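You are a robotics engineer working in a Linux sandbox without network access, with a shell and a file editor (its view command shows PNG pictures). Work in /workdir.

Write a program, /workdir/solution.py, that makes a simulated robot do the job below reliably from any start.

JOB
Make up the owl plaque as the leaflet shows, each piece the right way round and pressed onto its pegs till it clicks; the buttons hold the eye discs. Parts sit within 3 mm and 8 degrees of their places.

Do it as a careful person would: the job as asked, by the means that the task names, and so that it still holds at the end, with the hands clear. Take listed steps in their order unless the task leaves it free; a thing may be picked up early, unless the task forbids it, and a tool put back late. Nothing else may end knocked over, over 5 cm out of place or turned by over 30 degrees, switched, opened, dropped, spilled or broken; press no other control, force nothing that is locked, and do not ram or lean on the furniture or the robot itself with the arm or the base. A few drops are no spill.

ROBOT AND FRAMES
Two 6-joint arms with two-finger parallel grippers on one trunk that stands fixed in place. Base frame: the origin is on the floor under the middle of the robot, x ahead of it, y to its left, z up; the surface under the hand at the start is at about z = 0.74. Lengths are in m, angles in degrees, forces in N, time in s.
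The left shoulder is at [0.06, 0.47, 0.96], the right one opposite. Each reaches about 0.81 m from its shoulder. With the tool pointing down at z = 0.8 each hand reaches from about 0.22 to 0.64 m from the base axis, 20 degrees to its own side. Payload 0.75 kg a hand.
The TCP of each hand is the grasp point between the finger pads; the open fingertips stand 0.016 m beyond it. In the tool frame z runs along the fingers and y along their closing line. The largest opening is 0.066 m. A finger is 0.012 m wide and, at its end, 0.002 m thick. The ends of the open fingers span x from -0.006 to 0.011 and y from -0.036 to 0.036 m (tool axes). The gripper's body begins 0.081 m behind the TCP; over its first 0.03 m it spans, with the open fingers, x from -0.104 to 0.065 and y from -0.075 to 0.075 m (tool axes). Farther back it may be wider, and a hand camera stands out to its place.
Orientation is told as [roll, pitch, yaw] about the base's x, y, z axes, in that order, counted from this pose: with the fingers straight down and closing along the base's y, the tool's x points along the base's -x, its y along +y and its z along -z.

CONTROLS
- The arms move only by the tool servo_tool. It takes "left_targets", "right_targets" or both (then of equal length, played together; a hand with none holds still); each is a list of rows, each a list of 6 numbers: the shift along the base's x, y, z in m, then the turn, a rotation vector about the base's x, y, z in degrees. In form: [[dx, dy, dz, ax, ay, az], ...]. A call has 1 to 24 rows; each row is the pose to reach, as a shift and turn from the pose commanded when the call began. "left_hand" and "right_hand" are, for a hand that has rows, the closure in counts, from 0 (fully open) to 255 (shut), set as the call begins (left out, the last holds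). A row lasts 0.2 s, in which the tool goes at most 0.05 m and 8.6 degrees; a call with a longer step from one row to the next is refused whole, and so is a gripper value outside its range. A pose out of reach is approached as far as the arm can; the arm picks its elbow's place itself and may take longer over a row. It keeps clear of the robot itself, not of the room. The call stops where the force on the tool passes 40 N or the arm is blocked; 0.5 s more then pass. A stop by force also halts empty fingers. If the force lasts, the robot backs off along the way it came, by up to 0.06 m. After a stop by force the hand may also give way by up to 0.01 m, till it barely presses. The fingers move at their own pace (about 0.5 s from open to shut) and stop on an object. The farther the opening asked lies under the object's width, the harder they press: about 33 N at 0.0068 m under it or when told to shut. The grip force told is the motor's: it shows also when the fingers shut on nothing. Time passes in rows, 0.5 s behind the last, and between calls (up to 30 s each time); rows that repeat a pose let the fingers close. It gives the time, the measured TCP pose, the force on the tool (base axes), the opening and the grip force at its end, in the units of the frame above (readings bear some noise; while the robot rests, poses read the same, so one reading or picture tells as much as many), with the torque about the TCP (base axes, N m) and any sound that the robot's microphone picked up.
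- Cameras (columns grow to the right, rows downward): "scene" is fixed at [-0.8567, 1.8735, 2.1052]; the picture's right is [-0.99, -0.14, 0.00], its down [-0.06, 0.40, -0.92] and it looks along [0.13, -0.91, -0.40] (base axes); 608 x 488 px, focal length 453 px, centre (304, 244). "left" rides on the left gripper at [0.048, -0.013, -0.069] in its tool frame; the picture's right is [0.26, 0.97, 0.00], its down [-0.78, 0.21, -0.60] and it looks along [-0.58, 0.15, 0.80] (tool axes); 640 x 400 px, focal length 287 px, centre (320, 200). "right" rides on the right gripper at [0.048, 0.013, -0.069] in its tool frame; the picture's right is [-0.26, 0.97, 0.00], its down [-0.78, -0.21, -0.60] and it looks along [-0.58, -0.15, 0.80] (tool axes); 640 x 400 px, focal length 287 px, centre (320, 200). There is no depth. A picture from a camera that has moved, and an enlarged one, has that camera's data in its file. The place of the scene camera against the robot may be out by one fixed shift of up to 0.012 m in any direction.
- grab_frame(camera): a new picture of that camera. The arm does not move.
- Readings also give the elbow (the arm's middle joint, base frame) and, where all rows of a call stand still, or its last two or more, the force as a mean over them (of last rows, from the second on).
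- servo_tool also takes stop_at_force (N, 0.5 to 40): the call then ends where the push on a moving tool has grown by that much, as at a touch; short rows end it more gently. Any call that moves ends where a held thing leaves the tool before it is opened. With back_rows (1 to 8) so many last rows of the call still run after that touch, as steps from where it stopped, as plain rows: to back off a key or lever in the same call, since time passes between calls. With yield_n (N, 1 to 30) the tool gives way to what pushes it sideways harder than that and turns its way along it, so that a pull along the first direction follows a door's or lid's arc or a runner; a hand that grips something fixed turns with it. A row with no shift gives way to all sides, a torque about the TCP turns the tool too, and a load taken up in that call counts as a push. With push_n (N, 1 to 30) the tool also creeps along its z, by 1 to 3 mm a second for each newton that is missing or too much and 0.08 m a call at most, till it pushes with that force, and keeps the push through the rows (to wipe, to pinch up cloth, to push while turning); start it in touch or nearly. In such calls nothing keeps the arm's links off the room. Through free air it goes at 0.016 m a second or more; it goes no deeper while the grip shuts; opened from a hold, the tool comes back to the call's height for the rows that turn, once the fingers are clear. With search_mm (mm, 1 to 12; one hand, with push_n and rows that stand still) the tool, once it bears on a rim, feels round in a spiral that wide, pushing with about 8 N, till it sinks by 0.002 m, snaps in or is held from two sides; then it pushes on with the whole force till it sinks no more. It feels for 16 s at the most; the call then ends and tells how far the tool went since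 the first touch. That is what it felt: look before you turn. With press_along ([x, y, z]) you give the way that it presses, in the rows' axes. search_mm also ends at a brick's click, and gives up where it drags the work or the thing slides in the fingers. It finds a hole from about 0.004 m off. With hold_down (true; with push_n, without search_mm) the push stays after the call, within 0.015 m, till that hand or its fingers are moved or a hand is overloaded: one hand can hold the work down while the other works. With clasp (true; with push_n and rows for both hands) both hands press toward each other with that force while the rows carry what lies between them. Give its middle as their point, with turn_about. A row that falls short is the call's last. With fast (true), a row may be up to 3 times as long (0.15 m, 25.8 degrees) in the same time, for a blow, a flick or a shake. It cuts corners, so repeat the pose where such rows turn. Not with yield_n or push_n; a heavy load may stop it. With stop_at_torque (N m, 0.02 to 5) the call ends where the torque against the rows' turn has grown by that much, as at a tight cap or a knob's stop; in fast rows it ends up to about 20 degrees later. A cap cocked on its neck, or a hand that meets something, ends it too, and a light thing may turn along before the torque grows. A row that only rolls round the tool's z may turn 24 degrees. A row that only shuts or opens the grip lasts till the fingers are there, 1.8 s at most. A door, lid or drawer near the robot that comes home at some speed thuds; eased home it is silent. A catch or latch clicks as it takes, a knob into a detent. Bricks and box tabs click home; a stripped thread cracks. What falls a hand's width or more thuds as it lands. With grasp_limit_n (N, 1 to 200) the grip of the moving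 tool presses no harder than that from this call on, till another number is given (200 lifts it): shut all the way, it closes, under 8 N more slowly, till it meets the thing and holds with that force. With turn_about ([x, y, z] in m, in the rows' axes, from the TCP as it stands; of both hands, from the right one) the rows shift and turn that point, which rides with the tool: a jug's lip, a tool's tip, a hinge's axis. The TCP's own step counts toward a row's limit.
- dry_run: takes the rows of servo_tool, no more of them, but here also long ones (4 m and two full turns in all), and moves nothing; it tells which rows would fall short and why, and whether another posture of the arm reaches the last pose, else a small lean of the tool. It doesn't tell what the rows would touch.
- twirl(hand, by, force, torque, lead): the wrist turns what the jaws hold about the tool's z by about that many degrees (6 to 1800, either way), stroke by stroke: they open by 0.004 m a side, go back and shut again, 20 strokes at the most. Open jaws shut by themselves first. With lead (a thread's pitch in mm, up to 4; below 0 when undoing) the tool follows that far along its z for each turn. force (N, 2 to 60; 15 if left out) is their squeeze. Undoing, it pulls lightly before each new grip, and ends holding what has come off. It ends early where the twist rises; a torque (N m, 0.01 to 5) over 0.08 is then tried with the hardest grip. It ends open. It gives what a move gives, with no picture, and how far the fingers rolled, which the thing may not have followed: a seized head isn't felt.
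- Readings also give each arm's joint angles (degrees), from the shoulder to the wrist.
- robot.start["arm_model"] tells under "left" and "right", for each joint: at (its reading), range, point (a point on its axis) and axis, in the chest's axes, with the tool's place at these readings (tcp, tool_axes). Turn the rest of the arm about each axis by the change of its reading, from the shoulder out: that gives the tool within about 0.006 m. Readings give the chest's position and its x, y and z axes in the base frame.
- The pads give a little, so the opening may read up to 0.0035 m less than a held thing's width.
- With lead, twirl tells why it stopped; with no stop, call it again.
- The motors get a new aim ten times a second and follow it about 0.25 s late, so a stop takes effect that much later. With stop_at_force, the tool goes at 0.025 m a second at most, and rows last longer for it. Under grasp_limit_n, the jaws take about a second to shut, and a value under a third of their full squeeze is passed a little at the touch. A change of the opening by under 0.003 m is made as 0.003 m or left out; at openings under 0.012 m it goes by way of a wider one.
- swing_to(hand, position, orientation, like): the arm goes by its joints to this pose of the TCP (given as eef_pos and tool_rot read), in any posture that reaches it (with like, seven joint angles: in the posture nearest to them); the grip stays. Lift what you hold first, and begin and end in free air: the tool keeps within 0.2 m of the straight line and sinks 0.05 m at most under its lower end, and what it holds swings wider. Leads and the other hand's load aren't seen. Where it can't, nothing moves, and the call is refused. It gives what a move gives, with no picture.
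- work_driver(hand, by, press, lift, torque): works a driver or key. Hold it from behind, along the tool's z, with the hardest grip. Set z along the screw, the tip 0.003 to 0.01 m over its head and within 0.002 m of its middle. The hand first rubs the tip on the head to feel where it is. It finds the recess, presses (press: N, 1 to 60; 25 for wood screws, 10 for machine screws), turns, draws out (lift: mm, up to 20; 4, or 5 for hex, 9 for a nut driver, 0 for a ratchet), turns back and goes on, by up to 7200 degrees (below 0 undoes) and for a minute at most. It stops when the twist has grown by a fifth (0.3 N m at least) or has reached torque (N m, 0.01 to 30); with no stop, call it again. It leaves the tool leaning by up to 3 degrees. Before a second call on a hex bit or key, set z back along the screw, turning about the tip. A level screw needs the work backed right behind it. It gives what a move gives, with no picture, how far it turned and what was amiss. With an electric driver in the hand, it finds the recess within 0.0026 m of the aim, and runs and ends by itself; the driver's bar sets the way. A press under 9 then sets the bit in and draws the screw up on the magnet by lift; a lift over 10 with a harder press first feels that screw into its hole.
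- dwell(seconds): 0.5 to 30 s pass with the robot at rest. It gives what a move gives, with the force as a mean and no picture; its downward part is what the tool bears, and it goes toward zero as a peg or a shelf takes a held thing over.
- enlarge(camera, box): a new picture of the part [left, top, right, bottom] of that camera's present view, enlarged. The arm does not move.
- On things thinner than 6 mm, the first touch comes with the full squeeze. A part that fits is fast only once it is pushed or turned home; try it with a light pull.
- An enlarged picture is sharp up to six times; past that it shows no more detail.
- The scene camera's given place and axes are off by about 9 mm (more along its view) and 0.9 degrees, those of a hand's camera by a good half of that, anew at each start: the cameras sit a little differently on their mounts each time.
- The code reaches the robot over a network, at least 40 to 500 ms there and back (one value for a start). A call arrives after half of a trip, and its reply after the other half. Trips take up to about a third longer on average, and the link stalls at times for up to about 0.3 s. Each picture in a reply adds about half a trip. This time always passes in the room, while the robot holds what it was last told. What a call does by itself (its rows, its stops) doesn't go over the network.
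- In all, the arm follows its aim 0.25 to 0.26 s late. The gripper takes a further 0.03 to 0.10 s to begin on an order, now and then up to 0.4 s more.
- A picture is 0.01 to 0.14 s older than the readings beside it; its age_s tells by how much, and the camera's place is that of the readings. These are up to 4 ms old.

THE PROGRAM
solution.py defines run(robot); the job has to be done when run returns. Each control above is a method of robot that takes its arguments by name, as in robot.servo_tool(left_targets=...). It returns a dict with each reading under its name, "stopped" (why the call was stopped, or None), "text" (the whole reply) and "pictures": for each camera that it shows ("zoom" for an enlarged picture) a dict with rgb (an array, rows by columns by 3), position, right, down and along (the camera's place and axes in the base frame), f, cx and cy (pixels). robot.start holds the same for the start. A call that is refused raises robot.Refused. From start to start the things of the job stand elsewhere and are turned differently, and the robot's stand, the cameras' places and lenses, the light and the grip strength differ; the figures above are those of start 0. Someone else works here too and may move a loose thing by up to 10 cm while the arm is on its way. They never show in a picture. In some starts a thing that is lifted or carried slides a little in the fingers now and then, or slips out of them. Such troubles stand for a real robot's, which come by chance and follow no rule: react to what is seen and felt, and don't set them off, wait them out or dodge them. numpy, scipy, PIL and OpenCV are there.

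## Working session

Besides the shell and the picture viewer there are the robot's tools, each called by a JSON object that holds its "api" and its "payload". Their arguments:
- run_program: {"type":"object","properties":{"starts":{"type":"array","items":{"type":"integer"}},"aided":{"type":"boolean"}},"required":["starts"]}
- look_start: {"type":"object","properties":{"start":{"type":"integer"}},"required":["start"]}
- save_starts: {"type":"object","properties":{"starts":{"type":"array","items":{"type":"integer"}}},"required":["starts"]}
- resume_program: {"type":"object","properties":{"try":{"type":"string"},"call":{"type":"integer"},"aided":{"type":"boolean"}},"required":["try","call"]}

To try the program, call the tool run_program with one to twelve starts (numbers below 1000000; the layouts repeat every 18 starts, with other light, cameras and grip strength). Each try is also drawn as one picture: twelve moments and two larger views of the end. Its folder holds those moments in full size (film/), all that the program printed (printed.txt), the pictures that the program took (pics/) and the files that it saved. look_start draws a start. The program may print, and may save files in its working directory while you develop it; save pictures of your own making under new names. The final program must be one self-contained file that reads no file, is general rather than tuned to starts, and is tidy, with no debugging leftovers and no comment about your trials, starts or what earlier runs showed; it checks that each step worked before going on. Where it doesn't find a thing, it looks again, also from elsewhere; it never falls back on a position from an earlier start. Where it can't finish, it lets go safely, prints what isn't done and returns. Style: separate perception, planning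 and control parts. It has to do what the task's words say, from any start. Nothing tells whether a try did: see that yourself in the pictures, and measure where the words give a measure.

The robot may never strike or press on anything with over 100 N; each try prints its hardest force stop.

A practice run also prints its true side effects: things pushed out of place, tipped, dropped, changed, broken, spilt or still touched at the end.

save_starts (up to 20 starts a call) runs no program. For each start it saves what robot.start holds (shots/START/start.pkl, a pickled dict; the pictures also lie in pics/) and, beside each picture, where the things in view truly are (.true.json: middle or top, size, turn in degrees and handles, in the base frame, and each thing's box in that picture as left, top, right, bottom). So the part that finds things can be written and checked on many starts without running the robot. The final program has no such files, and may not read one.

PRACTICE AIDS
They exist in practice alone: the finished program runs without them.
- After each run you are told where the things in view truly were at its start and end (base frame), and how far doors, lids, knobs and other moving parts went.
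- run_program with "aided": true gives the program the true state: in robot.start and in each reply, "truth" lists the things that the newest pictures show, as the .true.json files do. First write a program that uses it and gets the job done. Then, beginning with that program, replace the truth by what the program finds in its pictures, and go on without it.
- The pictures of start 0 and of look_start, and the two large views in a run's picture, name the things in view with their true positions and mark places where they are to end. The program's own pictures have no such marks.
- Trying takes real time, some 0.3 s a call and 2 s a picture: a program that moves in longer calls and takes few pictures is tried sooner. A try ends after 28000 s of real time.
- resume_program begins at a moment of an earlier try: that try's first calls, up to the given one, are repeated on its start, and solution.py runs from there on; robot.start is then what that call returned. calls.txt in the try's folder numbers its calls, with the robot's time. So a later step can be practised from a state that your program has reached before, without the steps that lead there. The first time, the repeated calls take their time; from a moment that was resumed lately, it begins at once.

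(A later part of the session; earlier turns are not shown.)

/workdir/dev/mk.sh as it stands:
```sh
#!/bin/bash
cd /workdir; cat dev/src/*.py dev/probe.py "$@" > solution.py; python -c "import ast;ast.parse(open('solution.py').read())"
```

```bash
cd /workdir; cat dev/src/50_control.py; cat dev/probe.py
```

```text
# ======================================================================================
# Control
# ======================================================================================

class Hand:
    """One arm and its gripper.

    A joint comes to rest short of its aim, by its slack against the way it went plus a droop that
    changes with the posture. The hand learns the droop as it moves and aims past its goal by both.
    """
    SLACK = np.array([0.12, 0.75, 0.28, 0.15, 0.14, 0.12]) * DEG
    # A joint is turned back only for an error larger than this.
    LEAST_REVERSAL = np.array([0.04, 0.12, 0.04, 0.06, 0.06, 0.08]) * DEG
    STIFFNESS = np.array([3, 4.7, 6.5, 1.5, 3, 1]) / DEG

    def __init__(self, robot, side, calibration):
        self.robot, self.side, self.calibration = robot, side, calibration
        self.arm = calibration.arms[side]
        self.clicks = 0
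        self._note(robot.start)
        self.aim, self.droop, self.sense = self.joints, np.zeros(6), np.ones(6)
        self.mat = np.float32([140, 152, 130])

    @property
    def tool(self):
        return self.calibration.tool(self.side, self.joints)

    def give(self, force):
        """How far the tool yields to this upward force."""
        return force * np.sum(self.arm.jacobian(self.joints)[2] ** 2 / self.STIFFNESS)

    def _note(self, reply):
        self.joints = self.arm.read(reply, self.side)
        self.opening = reply[self.side + "_gripper_width"]
        self._listen(reply)

    def _listen(self, reply):
        self.clicks += any(sound in str(reply.get("heard")) for sound in ("snap", "click"))

    def look(self, reply=None):
        """A new view, with the fingers masked out."""
        reply = reply or self.robot.grab_frame(camera=self.side)
        self._listen(reply)
        picture = reply["pictures"][self.side]
        self.joints = self.arm.solve(camera_pose(picture) @ inverse(self.arm.mount), self.joints)
        self.calibration.arrive(self.side, self.joints)
        view = View(picture, self.side, self.joints, self.calibration, self.mat)
        self.mat = view.mat
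        return view.without([apply(view.tool, hull) for hull in finger_hulls(self.opening)], margin=3)

    def _rows(self, aims):
        """The aims, with as many others in between as the longest allowed row asks for."""
        rows = []
        for first, last in itertools.pairwise([self.aim] + list(aims)):
            gap = gap_to(self.arm.pose(first), self.arm.pose(last))
            count = int(max(np.linalg.norm(gap[:3]) / 0.045, np.linalg.norm(gap[3:]) / (8 * DEG))) + 1
            rows.extend(np.linspace(first, last, count + 1)[1:])
        return rows

    def _send(self, aims, **options):
        rows = self._rows(aims)
        for first in range(0, len(rows), 18):
            chunk = np.array(rows[first:first + 18])
            targets = gap_to(self.arm.pose(self.aim), self.arm.pose(chunk)) / [1, 1, 1, DEG, DEG, DEG]
            reply = self.robot.servo_tool(**{self.side + "_targets": targets.tolist()}, **options)
            self._note(reply)
            if reply["stopped"] or "out of reach" in reply["text"]:
                self.aim = self.joints
                raise Trouble(f"the {self.side} arm was stopped: {reply['stopped'] or 'out of reach'}")
            self.aim = chunk[-1]

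    def _learn(self, turning_points):
        lag, way = self.aim - self.joints, (self.joints - turning_points) * self.sense
        gain = np.interp(way, [0.1 * DEG, 0.3 * DEG, 10 * DEG], [0, 0.35, 0.9])
        self.droop = self.droop + gain * (lag - self.sense * self.SLACK - self.droop)
        play = self.SLACK + 0.25 * DEG
        self.droop = np.clip(self.droop, lag - play, lag + play)

    def follow(self, rows, in_touch=False):
        """Go through these postures, taking up each joint's slack where it turns back."""
        turning_points, farthest, aims = self.joints, self.joints, []
        for row in rows:
            turns = (row - farthest) * self.sense < -self.LEAST_REVERSAL
            self.sense = np.where(turns, -self.sense, self.sense)
            turning_points = np.where(turns, farthest, turning_points)
            farthest = np.where((row - farthest) * self.sense > 0, row, farthest)
            aims.append(row + self.droop + self.sense * self.SLACK)
        self._send(aims + aims[-1:] * (len(aims) > 2))
        if not in_touch:
            self._learn(turning_points)

    def bear_down(self, posture, force):
        """Push straight down with about this force on what the tool touches in this posture."""
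        true_posture = posture + self.calibration.joint_errors(self.side, posture)
        aim = posture + self.droop - force * self.arm.jacobian(true_posture)[2] / self.STIFFNESS
        aim[self.arm.SHOULDER] += self.SLACK[self.arm.SHOULDER]
        self._send([aim] * 2)

    def swing(self, joints):
        """Go to a posture through free air; this also makes the robot's own aim known again."""
        pose, before = self.arm.pose(joints), self.joints
        angles = Rotation.from_matrix((pose @ TOOL_DOWN)[:3, :3]).as_euler("xyz", degrees=True)
        self._note(self.robot.swing_to(hand=self.side, position=pose[:3, 3].tolist(), orientation=angles.tolist(),
                                       like=np.insert(joints / DEG, 2, 0).tolist()))
        self.aim, self.sense = joints, np.where(joints < before, -1, 1)
        self._learn(before)

    def grip(self, opening):
        counts = int(round(255 * np.clip(1 - opening / FULL_OPENING, 0, 1)))
        self._send([self.aim] * 4, **{self.side + "_hand": counts})




# ---------------- development instrumentation ----------------
import pickle as _pk, time as _time, traceback as _tb
np.set_printoptions(precision=2, suppress=True, linewidth=190)
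_LOG = []; _NOTES = []
_UNIT = np.array([MM, MM, MM, DEG, DEG, DEG])
class _Robot:
    def __init__(s, robot): s._r = robot; s.start = robot.start; s.Refused = robot.Refused; s.n = 0; s.truth = {}
    def __getattr__(s, name):
        def call(**k):
            o = getattr(s._r, name)(**k); s.n += 1
            _LOG.append((name, k, {a: b for a, b in o.items() if a != 'pictures'}, {c: {a: b for a, b in p.items() if a != 'rgb'} for c, p in o.get('pictures', {}).items()}))
            known = ('clock', 'left_', 'right_', 'chest', 'left joints allow', 'right joints allow')
            extra = [l for l in o['text'].split('\n') if l.strip() and not l.startswith(known)]
            if name != 'grab_frame' and (o.get('stopped') or extra): print(f'  [{s.n}] {name} stopped={o.get("stopped")} {extra}', quiet=True)
            return o
        return call
_F = open('log.txt', 'w'); _print = print
def print(*a, quiet=False):
    _print(*a, file=_F, flush=True)
    if not quiet: _print(*a)
def _say(*a): print(f'[{_R.n}]', *a, quiet=True)
def _wrap(cls, name, after):
    old = getattr(cls, name)
    def new(*a, **k):
        r = old(*a, **k); after(r, *a, **k); return r
    setattr(cls, name, new)
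def _fmt(T): return f'({T[0,3]:.4f} {T[1,3]:.4f} {T[2,3]:.4f} yaw {yaw_of(T)/DEG:.1f} tilt {tilt_of(T)/DEG:.1f})'
_last = {}
def _keep(r, cal, view, name, found): _last['fit'] = found; _NOTES.append((_R.n, name, view.camera.copy(), found))
_wrap(Calibration, 'see_thing', _keep)
_wrap(Scene, 'see_board', lambda r, s, v: _say('board', r, _fmt(s.board), f'seen {_last["fit"].seen:.2f} agr {_last["fit"].agreement:.2f}' if r else '', 'tipz %.1f' % ((apply(v.tool, FINGERTIP)[2] - TABLE_Z) / MM)))
_wrap(Scene, 'see_piece', lambda r, s, v, p: _say('piece', p.shape.name, r and _fmt(r.pose), 'UPTURNED' if r and r.upturned else '', r and np.round(list(socket_lights(v, r.shape, r.pose)), 2).astype(float).round(2).tolist(), f'seen {_last["fit"].seen:.2f} agr {_last["fit"].agreement:.2f}' if r else '', 'tipz %.1f' % ((apply(v.tool, FINGERTIP)[2] - TABLE_Z) / MM)))
_wrap(Scene, 'see_held', lambda r, s, v: _say('held', r, step_between(_last['grasp'], s.held.pose) / _UNIT, 'slid' if s.grasp is s.held.pose else ''))
_wrap(Scene, 'take', lambda r, s, p, g, pinch: _last.update(grasp=g))
_wrap(Scene, 'see_seated', lambda r, s, v, p: _say('seated', p.shape.name, r))
_wrap(Scene, 'take_stock', lambda r, s, v: _say('stock', [(t.shape.name, _fmt(t.pose)) for t in s.loose], 'leaflet', None if s.leaflet is None else _fmt(s.leaflet)))
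_wrap(Scene, 'find_fallen', lambda r, s, *a: _say('fallen', [(t.shape.name, _fmt(t.pose)) for t in s.loose]))
_wrap(Planner, 'next_transfer', lambda m, p, places: _say('=== MOVE', m.piece.shape.name, m.grip.side, 'tilt %.0f' % (m.grip.tilt / DEG), 'rock %.1f' % (tilt_of(m.grip.rocked) / DEG), 'cost %.2f' % m.cost, '' if m.action == PUT_ON else m.action.upper() + ' ' + _fmt(m.goal), 'clock', _LOG[-1][2].get('clock')))
_wrap(Job, 'steer', lambda r, j, tool, *a, **k: _V and _say('steer left', gap_to(j.hand.tool, tool) / _UNIT, 'droop', j.hand.droop / DEG))
_wrap(Job, 'go', lambda r, j, tool, *a, **k: _V and _say('go left', gap_to(j.hand.tool, tool) / _UNIT, 'droop', j.hand.droop / DEG))
_wrap(Job, 'sink', lambda r, j, tool, start, *a, **k: _say('sink to %.1f' % (r / MM), 'off', gap_to(j.hand.tool, tool) / _UNIT, 'F', np.array(_LOG[-1][2][j.hand.side + '_contact_force'])))
_wrap(Hand, 'bear_down', lambda r, h, p, f: _say('bear', f, 'moved', gap_to(h.calibration.tool(h.side, p), h.tool) / _UNIT, 'F', np.array(_LOG[-1][2][h.side + '_contact_force'])))
_wrap(Hand, 'grip', lambda r, h, o: _say('grip', round(o, 4), '->', h.opening, _LOG[-1][2][h.side + '_gripper_force']))
def _after_thread(r, j, move):
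    _say('THREADED', move.place.shape.name, 'bias', gap_to(move.goal, inverse(j.scene.board) @ j.hand.tool @ j.scene.held.pose) / _UNIT)
_wrap(Job, 'push_over', lambda r, j, a: _say('PUSHED OVER', _fmt(a)))
_wrap(Scene, 'patches', lambda r, *a: _say('standing', [_fmt(p) for p in r]))
_wrap(Job, 'slide_board', lambda r, j, s: _say('SLID BOARD', s, j.board_drawn))
_wrap(Job, 'thread', _after_thread)
_V = False
def _main(robot, body):
    global _R
    _R = _Robot(robot); _pk.dump(robot.start, open('start.pkl', 'wb'))
    try: body(_R)
    except Exception: print(_tb.format_exc())
    _pk.dump((_LOG, [(n, a, c, tuple(f._replace(edges=tuple(f.edges)))) for n, a, c, f in _NOTES]), open('log.pkl', 'wb'))
class _Hybrid:
    """Replays the first n calls of a logged run, then goes live."""
    def __init__(s, robot, run, n):
        import glob
        from PIL import Image
        s.live, s.N, s.k, s.Refused = robot, n, 0, robot.Refused
        d = glob.glob(f'/workdir/runs/0{run}' + ('' if 'start' in str(run) else '_*'))[0]; s.log = _pk.load(open(d + '/log.pkl', 'rb'))[0]; s.start = _pk.load(open(d + '/start.pkl', 'rb'))
        s.files = iter(sorted((f for f in glob.glob(d + '/pics/*.png') if not f.split('/')[-1].startswith('000_')), key=lambda f: int(f.split('/')[-1].split('_')[0]))); s.Image = Image
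    def __getattr__(s, name):
        def call(**k):
            if s.k >= s.N: return getattr(s.live, name)(**k)
            n, a, r, pics = s.log[s.k]; assert n == name, (s.k, n, name); s.k += 1
            return dict(r, pictures={c: dict(p, rgb=np.array(s.Image.open(next(s.files)).convert('RGB'))) for c, p in pics.items()})
        return call
def _truth(*names):
    o = next(l[2] for l in _LOG[::-1] if l[2].get('truth'))
    return [(t['name'][4:], t['centre'], t['yaw'], t['foot_top_z']) for t in o['truth'] if any(n in t['name'] for n in names)]
```

```bash
cd /workdir; cat dev/src/60_job.py
```

```text
# ======================================================================================
# The job
# ======================================================================================

class Job:
    """Surveys the mat, then takes the pieces to their places one after another."""
    # Postures for the left hand (the right one's are mirrored): the tool's x, y and z, its yaw and its lean.
    LOOKOUTS = [(0.30, 0.28, 1.00, 0, 10), (0.45, 0.28, 0.98, 0, 0), (0.33, 0.05, 1.02, 0, 10)]
    OTHER_LOOKOUTS = [(0.27, 0.42, 0.95, -20, 15), (0.42, 0.42, 0.92, -50, 0), (0.38, 0.15, 0.92, 30, 0),
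                      (0.27, 0.12, 0.93, -20, 15), (0.29, 0.15, 0.91, -90, 0)]
    REST = (0.30, 0.46, 1.00, 0, 0)
    # Where a piece is aimed, in turn, while it comes down on top of its pegs; after that it is gripped anew.
    AIMS = np.vstack([np.zeros((3, 2)), oval(0, 0.9, 0.9, 4)[[0, 2, 1, 3]]])
    THREADING_FORCE, PRESSING_FORCES = 6, np.arange(10, 33, 3)
    TRIES_PER_PIECE = 12

    def __init__(self, robot):
        self.robot = robot
        self.calibration = Calibration({side: Kinematics(robot.start, side) for side in SIDES})
        self.scene = Scene(self.calibration)
        self.planner = Planner(self.calibration, self.scene)
        self.hands = {side: Hand(robot, side, self.calibration) for side in SIDES}
        self.hand = None
        self.last_seen = {}
        self.board_drawn = 0

    # ---- moving ----

    def posture(self, side, x, y, z, yaw, lean):
        mirror = 1 if side == "left" else -1
        return self.planner.joints_for(side, viewpoint((x, y * mirror, z), yaw * mirror * DEG, lean * DEG, 0))

    def use(self, side):
        """Work with this hand from now on, once the other is out of its way."""
        if self.hand not in (None, self.hands[side]):
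            self.rest()
        self.hand = self.hands[side]

    def rest(self):
        self.travel(self.posture(self.hand.side, *self.REST))

    def travel(self, joints):
        self.hand.follow(self.planner.path(self.hand.side, self.hand.joints, joints, self.hand.opening))

    def go(self, tool):
        self.travel(self.planner.joints_for(self.hand.side, tool))

    def steer(self, tool, tolerance=np.inf, in_touch=False):
        """A short straight move, repeated a few times until the tool stands within the tolerance."""
        for _ in range(4):
            self.hand.follow(self.planner.line(self.hand.side, self.hand.joints, tool), in_touch)
            if np.linalg.norm(gap_to(self.hand.tool, tool) * [1, 1, 0.6, 0.04, 0.04, 0.04]) < tolerance:
                return

    def rise(self):
        """Lift the hand straight up to the height at which it passes over everything on the mat."""
        tool = self.hand.tool
        self.steer(raised(tool, max(TABLE_Z + CARRY_HEIGHT + TIP_CLEARANCE - apply(tool, FINGERTIP)[2], 5 * MM)))

    def sink(self, tool, start, lead=3 * MM):
        """Lower the tool step by step to a pose, or till it sticks `lead` above its aim; returns its height."""
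        reached = start
        for height in np.r_[np.arange(start, 0.5 * MM, -2 * MM)[1:], 0]:
            self.steer(raised(tool, height), in_touch=True)
            before, reached = reached, gap_to(tool, self.hand.tool)[2]
            if reached > max(height + lead, before - MM) and height < start - 3 * MM:
                break
        return reached

    # ---- looking ----

    def look_from(self, postures):
        views = []
        if self.hand.opening < FULL_OPENING - 5 * MM:
            self.hand.grip(FULL_OPENING)
        for joints in postures:
            self.travel(joints)
            views.append(self.hand.look())
            self.scene.see_board(views[-1])
        return views

    def look_over(self, side, lookouts):
        self.use(side)
        return self.look_from([self.posture(side, *lookout) for lookout in lookouts])

    def look_at(self, side, target):
        self.use(side)
        return self.look_from([self.planner.joints_for(side, tool) for tool in self.planner.views_of(side, target)])

    def survey(self):
        """Calibrate the cameras on the fingers and the arms on the board, and find everything."""
        for side, hand in self.hands.items():
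            view = hand.look(self.robot.start)
            view.hidden[:] = 0
            self.calibration.see_fingers(view, find_fingers(view, hand.opening))
            hand.swing(self.posture(side, *self.REST))
        views = []
        for lookouts in self.LOOKOUTS, self.OTHER_LOOKOUTS:
            for side in SIDES:
                views += self.look_over(side, lookouts)
            if self.scene.board_found:
                break
        else:
            raise Trouble("the back board was not found")
        for side in reversed(SIDES):
            self.scene.leaflet = find_leaflet([view.refresh() for view in views])
            self.look_at(side, self.scene.board[:3, 3])
        self.scene.leaflet = find_leaflet([view.refresh() for view in views])
        self.planner.leaflet_margin = 8 * MM
        self.scene.take_stock(views)

    def seek_near(self, shape, spot):
        """Look closely for a missing piece; one that stands on its edge is pushed over."""
        target = levelled(spot)[:3, 3]
        side = max(SIDES, key=lambda side: (len(self.planner.views_of(side, target)), side == self.hand.side))
        views = self.look_at(side, target)
        self.scene.take_stock(views)
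        if self.scene.missing(shape) and len(views) > 1 and not self.scene.find_fallen(views, shape, target[:2]):
            for patch in self.scene.patches(views, shape, target[:2], 0.12)[:1]:
                self.push_over(patch)
                self.scene.take_stock(self.look_at(side, patch[:3, 3]))

    def seek(self, shape):
        """Look for a missing piece where it was last seen, all over the mat, at likely patches and on the board."""
        if shape in self.last_seen:
            self.seek_near(shape, self.last_seen.pop(shape))
        views = []
        for lookouts, side in itertools.product((self.LOOKOUTS, self.OTHER_LOOKOUTS), SIDES):
            if not self.scene.missing(shape):
                return
            views += self.look_over(side, lookouts)
            self.scene.take_stock(views[-len(lookouts):])
        for spot in self.scene.patches(views, shape)[:2] + [self.scene.board]:
            if self.scene.missing(shape):
                self.seek_near(shape, spot)

    def sight(self):
        """Look at the board and at any piece in the fingers; returns whether the board was seen."""
        view = self.hand.look()
        if self.scene.held and not self.scene.see_held(view):
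            raise Trouble(f"the {self.scene.held.shape.name} does not sit in the fingers as it should")
        return self.scene.see_board(view)

    def hover(self, tool_from):
        """Go to a pose that hangs on the board's, and see the board; from higher up if it does not show."""
        for _ in range(3):
            expected = self.scene.board
            for height in 0, 0.05, 0.1:
                self.go(raised(tool_from(), height))
                if self.sight():
                    break
            else:
                raise Trouble("the board is not where it was")
            if distance(expected, self.scene.board) < 15 * MM:
                if height > 0:
                    self.go(tool_from())
                return
            self.rise()
            if not np.isfinite(self.planner.strain(self.hand.side, tool_from(), self.hand.opening)):
                break
        raise Trouble("the board has been moved")

    # ---- handling things ----

    def slide_board(self, shift):
        """Pinch the board's middle peg and slide the board away from the robot, or back."""
        side, pinching = self.planner.slide(shift)
        self.use(side)
        self.hand.grip(PINCHES[PEG][0].width + PICK_MARGIN)
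        self.hover(lambda: raised(self.scene.board @ pinching, CARRY_HEIGHT))
        self.steer(raised(self.scene.board @ pinching, 14 * MM), 2 * MM)
        self.sight()
        self.steer(self.scene.board @ pinching, 1.2 * MM)
        self.hand.grip(0)
        if not 2 * MM < self.hand.opening < 8 * MM:
            raise Trouble("the fingers missed the board's peg")
        before = self.scene.board
        self.steer(frame((shift, 0, 0)) @ self.hand.tool, in_touch=True)
        self.calibration.restart("board", frame((shift, 0, 0)) @ before)
        self.board_drawn += shift
        self.hand.grip(self.hand.opening + PICK_MARGIN)
        self.rise()
        self.look_at(side, self.scene.board[:3, 3])
        self.board_drawn += self.scene.board[0, 3] - before[0, 3] - shift

    def push_over(self, across):
        """Sweep the shut fingertips across the spot where a piece may stand on its edge."""
        side, first, last = self.planner.sweep(across)
        self.use(side)
        self.hand.grip(0)
        self.go(raised(first, CARRY_HEIGHT))
        self.steer(first, 1.5 * MM)
        self.steer(last)
        self.rise()

    def approach(self, move, tool, opening, heights):
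        """Come down to a pose on a piece, looking from each height; returns the piece, unless it lies otherwise."""
        piece = move.piece._replace(pose=move.source)
        self.scene.loose = self.scene.others(move.piece) + [piece]
        self.calibration.restart("piece", piece.pose)
        self.last_seen[piece.shape] = piece.pose
        self.use(move.grip.side)
        if opening < self.hand.opening - 3 * MM:
            self.hand.grip(opening)
        self.go(raised(piece.pose @ tool, CARRY_HEIGHT))
        if opening > self.hand.opening + 3 * MM:
            self.hand.grip(opening)
        for height in heights + [None]:
            before, piece = piece, self.scene.see_piece(self.hand.look(), piece)
            if piece is None:
                raise Trouble(f"the {before.shape.name} is not seen where it was")
            if not much_the_same(before, piece):
                self.rise()
                return None
            if height is not None:
                self.steer(raised(piece.pose @ tool, height), 2 * MM if height else 1.2 * MM)
        return piece

    def drag(self, move):
        """Set the shut fingertips on a piece and slide it over the mat."""
        pressing = move.grip.pressing(move.piece.shape)
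        piece = self.approach(move, pressing, 0, [12 * MM])
        if piece:
            depth = self.sink(raised(piece.pose @ pressing, -6 * MM), 18 * MM) - 10 * MM
            self.steer(raised(move.goal @ inverse(move.source) @ piece.pose @ pressing, depth), in_touch=True)
            self.steer(raised(self.hand.tool, CARRY_HEIGHT))
            self.scene.see_piece(self.hand.look(), piece)

    def pick(self, move):
        """Take up a piece; returns False, with the scene brought up to date, if it is not as was thought."""
        grip = move.grip
        piece = self.approach(move, grip.taking.pose, grip.pinch.width + PICK_MARGIN, [14 * MM, 0])
        if not piece:
            return False
        self.hand.grip(grip.pinch.width - FIRM_SQUEEZE)
        if not -5 * MM < self.hand.opening - grip.pinch.width < 2 * MM:
            self.scene.loose = self.scene.others(piece)
            self.hand.grip(grip.pinch.width + PICK_MARGIN)
            self.rise()
            self.push_over(levelled(turned(piece.pose @ grip.axes, np.pi / 2)))
            raise Trouble(f"the fingers missed the {piece.shape.name}")
        in_tool = inverse(self.hand.tool) @ piece.pose @ grip.rocked
        self.scene.take(piece, frame((0, -(in_tool @ grip.axes)[1, 3], 0)) @ in_tool, grip.pinch)
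        self.rise()
        return True

    def release(self):
        """Open the fingers a little and lift them off; returns the piece where it was let go."""
        piece = self.scene.held._replace(pose=self.hand.tool @ self.scene.held.pose)
        self.hand.grip(self.hand.opening + 2 * MM + RELEASE_MARGIN)
        self.scene.held, self.last_seen[piece.shape] = None, piece.pose
        self.rise()
        return piece

    def lay_down(self, pose):
        self.go(raised(pose, CARRY_HEIGHT) @ inverse(self.scene.held.pose))
        self.sight()
        tool = pose @ inverse(self.scene.held.pose)
        self.steer(raised(tool, 5 * MM))
        self.sink(raised(tool, -MM), 6 * MM)
        piece = self.release()
        self.scene.loose.append(piece._replace(pose=levelled(piece.pose)))

    def turn_over(self):
        """Stand the held piece on its end, and draw it over that end as it swings in a light grip."""
        side = self.hand.side
        self.steer(raised(self.hand.tool, self.scene.held.shape.radius))
        way, spot = self.planner.turning_way(side, self.hand.tool)
        self.go(raised(way[0], CARRY_HEIGHT))
        self.steer(raised(way[0], 8 * MM), 2 * MM)
        touch = self.sink(raised(way[0], -8 * MM), 16 * MM) - 8 * MM
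        self.hand.grip(self.hand.opening - LIGHT_SQUEEZE)
        joints = np.tile(self.hand.joints, (len(way), 1))
        self.hand.follow(self.planner.joints_for(side, raised(way, touch - 3 * MM), joints), in_touch=True)
        self.scene.loose.append(Thing(self.release().shape, spot))
        self.steer(raised(self.hand.tool, 20 * MM))

    def thread(self, move):
        """Lower the held piece onto its pegs; where it lands on top of them, lift it, look and try again."""
        def tool(height, aim=(0, 0)):
            return self.scene.board @ frame((*aim, height)) @ move.goal @ inverse(self.scene.held.pose)

        over = move.place.peg_height + 3 * MM
        for count, aim in enumerate(self.AIMS):
            if count % 2 == 0:
                self.hover(lambda: tool(max(CARRY_HEIGHT - move.goal[2, 3], over + 19 * MM)))
            self.hover(lambda: tool(over + 4 * MM))
            self.steer(tool(over, aim), 1.5 * MM)
            lead = np.clip(self.hand.give(self.THREADING_FORCE), 3.5 * MM, 6.5 * MM)
            if self.sink(tool(-2 * MM, aim), over + 2 * MM, lead) < 6 * MM:
                return
            self.calibration.loosen("board")
            self.steer(tool(over + 4 * MM))
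        raise Trouble(f"the {move.place.shape.name} does not go onto its pegs")

    def press(self, move):
        """Press on the piece with the shut fingertips, harder and harder; returns whether it has clicked."""
        tool = self.scene.board @ move.goal @ move.grip.pressing(move.place.shape)
        clicks = self.hand.clicks
        self.hand.grip(0)
        self.steer(raised(tool, 5 * MM), 1.5 * MM)
        self.sink(raised(tool, -2 * MM), 7 * MM)
        touching = self.hand.joints
        for force in self.PRESSING_FORCES:
            if self.hand.clicks > clicks:
                break
            self.hand.bear_down(touching, force)
        self.hand.bear_down(touching, 0)
        self.calibration.loosen("board")
        self.rise()
        return self.hand.clicks > clicks

    def inspect(self, place):
        view = self.hand.look()
        if not (self.scene.see_board(view) and self.scene.see_seated(view, place)):
            raise Trouble(f"the {place.shape.name} is not seen at its place")

    def press_home(self, move):
        """Press till the piece clicks; if it stays silent twice though it is seen at its place, it was home."""
        for _ in range(2):
            if not move.place.clicks or self.press(move):
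                return
            self.inspect(move.place)
        print(f"The {move.place.shape.name} has had the full push, though no click was heard.")

    def put_on(self, move):
        """Thread the held piece onto its pegs and press it home."""
        clicks = self.hand.clicks
        self.thread(move)
        self.release()
        self.calibration.loosen("board")
        if self.hand.clicks == clicks:
            self.inspect(move.place)
            self.press_home(move)
        self.scene.filled.append(move.place)

    def press_found(self, move):
        """Press home a piece that was found sitting on its pegs."""
        self.scene.loose, self.last_seen[move.piece.shape] = self.scene.others(move.piece), move.piece.pose
        self.use(move.grip.side)
        self.hand.grip(move.grip.pinch.width + RELEASE_MARGIN)
        self.hover(lambda: raised(self.scene.board @ move.goal @ move.grip.leaving.pose, CARRY_HEIGHT))
        self.press_home(move)
        self.scene.filled.append(move.place)

    def carry_out(self, move):
        if move.action == PRESS:
            self.press_found(move)
        elif move.action == DRAG:
            self.drag(move)
        elif self.pick(move):
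            if move.action == TURN_OVER:
                self.turn_over()
            elif move.action == LAY_DOWN:
                self.lay_down(move.goal)
            else:
                self.put_on(move)

    def recover(self):
        """After trouble: lift the hand clear and lay down what it still holds."""
        held = self.scene.held
        if held and self.hand.opening < self.scene.pinch.width - 6 * MM:
            self.scene.held, self.last_seen[held.shape] = None, self.hand.tool @ held.pose
        elif not held:
            self.hand.grip(self.hand.opening + RELEASE_MARGIN)
        self.calibration.loosen("board")
        self.rise()
        self.hand.swing(self.planner.joints_for(self.hand.side, raised(self.hand.tool, 0.03), self.hand.joints))
        if self.scene.held:
            self.lay_down(self.planner.spot_for_held(self.hand.side, self.hand.tool))

    # ---- the whole ----

    def advance(self, places):
        """Bring one piece to one of these places, or nearer to it."""
        shape = places[0].shape
        if self.scene.missing(shape):
            self.seek(shape)
        if self.scene.missing(shape) >= len(places):
            raise Trouble(f"no loose {shape.name} was found")
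        shift = self.planner.board_shift(places[0], self.board_drawn) if shape in (PERCH, BELLY) else 0
        if abs(shift) > 5 * MM:
            self.slide_board(shift)
        move = self.planner.next_transfer(places)
        try:
            self.carry_out(move)
        except Trouble:
            self.planner.troubles.append(move.grip)
            raise

    def persist(self, action, done, tries):
        """Repeat an action until its aim is reached, getting clear after any trouble."""
        troubled = False
        for _ in range(tries):
            try:
                if troubled:
                    self.recover()
                troubled = False
                action()
            except (Trouble, self.robot.Refused) as trouble:
                print(f"Trying again: {trouble}.")
                troubled = True
            if done():
                return
        raise Trouble("too many tries have failed")

    def open_places(self, places):
        return [place for place in places if place not in self.scene.filled]

    def withdraw(self):
        """Let go of whatever is held, on the mat if that can be done, and take the hand out of the way."""
        for action in self.recover, self.let_go, self.rest:
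            try:
                action()
            except (Trouble, self.robot.Refused) as trouble:
                print(f"While withdrawing: {trouble}.")

    def let_go(self):
        if self.scene.held:
            self.release()

    def run(self):
        try:
            self.survey()
            for step in STEPS:
                self.persist(lambda: self.advance(self.open_places(step)), lambda: not self.open_places(step),
                             self.TRIES_PER_PIECE * len(step))
            self.rest()
            print("The owl plaque is made up.")
        except (Trouble, self.robot.Refused) as trouble:
            print(f"Giving up: {trouble}.")
            if self.hand:
                self.withdraw()
            print("Not done: " + ", ".join(place.shape.name for place in self.open_places(PLACES)) + ".")


def run(robot):
    Job(robot).run()
```

```bash
cd /workdir; dev/mk.sh dev/x5.py; tail -3 solution.py; cat dev/brief.sh; cat dev/pecks.py | head -30; df -h /workdir | tail -1
```

```text
    o = next(l[2] for l in _LOG[::-1] if l[2].get('truth'))
    return [(t['name'][4:], t['centre'], t['yaw'], t['foot_top_z']) for t in o['truth'] if any(n in t['name'] for n in names)]
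def run(robot): _main(robot, lambda r: Job(r).run())
#!/bin/bash
for d in $(for r in "$@"; do ls -d /workdir/runs/0$r*; done); do echo "##### $d"; grep -E "MOVE|Trying|Giving|Not done|made up|THREADED|None  tipz|seated.*False|fallen|SLID|PUSHED|standing|UPTURNED|full push|Error|While|snap|slid|board False.*tipz [0-5]?[0-9]\.|sink to ([6-9]|[1-9][0-9])\." $d/log.txt | awk '/sink to/{printf "x"; next} /heard/{printf "(snap)"; next} {print substr($0,1,170)}'; done
import glob,re,sys,collections
C=collections.defaultdict(list)
for r in sys.argv[1:]:
  for f in sorted(glob.glob(f'/workdir/runs/0{r}_*/log.txt')):
    k=0; name=None
    for l in open(f):
        m=re.search(r'=== MOVE (.*?) (left|right) tilt (\S+)',l)
        if m: name=m.group(1); k=0; turn='TURN' in l or 'RELAY' in l
        m=re.search(r'sink to (\S+)',l)
        if m and name and not turn and float(m.group(1))>=6: k+=1
        if 'THREADED' in l: C[name].append(k); name=None
        if 'does not go onto' in l and 'start3/' not in f: C[name].append(99); name=None
for n,v in C.items(): print(n,sorted(collections.Counter(v).items()))
print(sorted(collections.Counter(sum(C.values(),[])).items()))
/dev/vda        252G  4.3G   77G   6% /
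```

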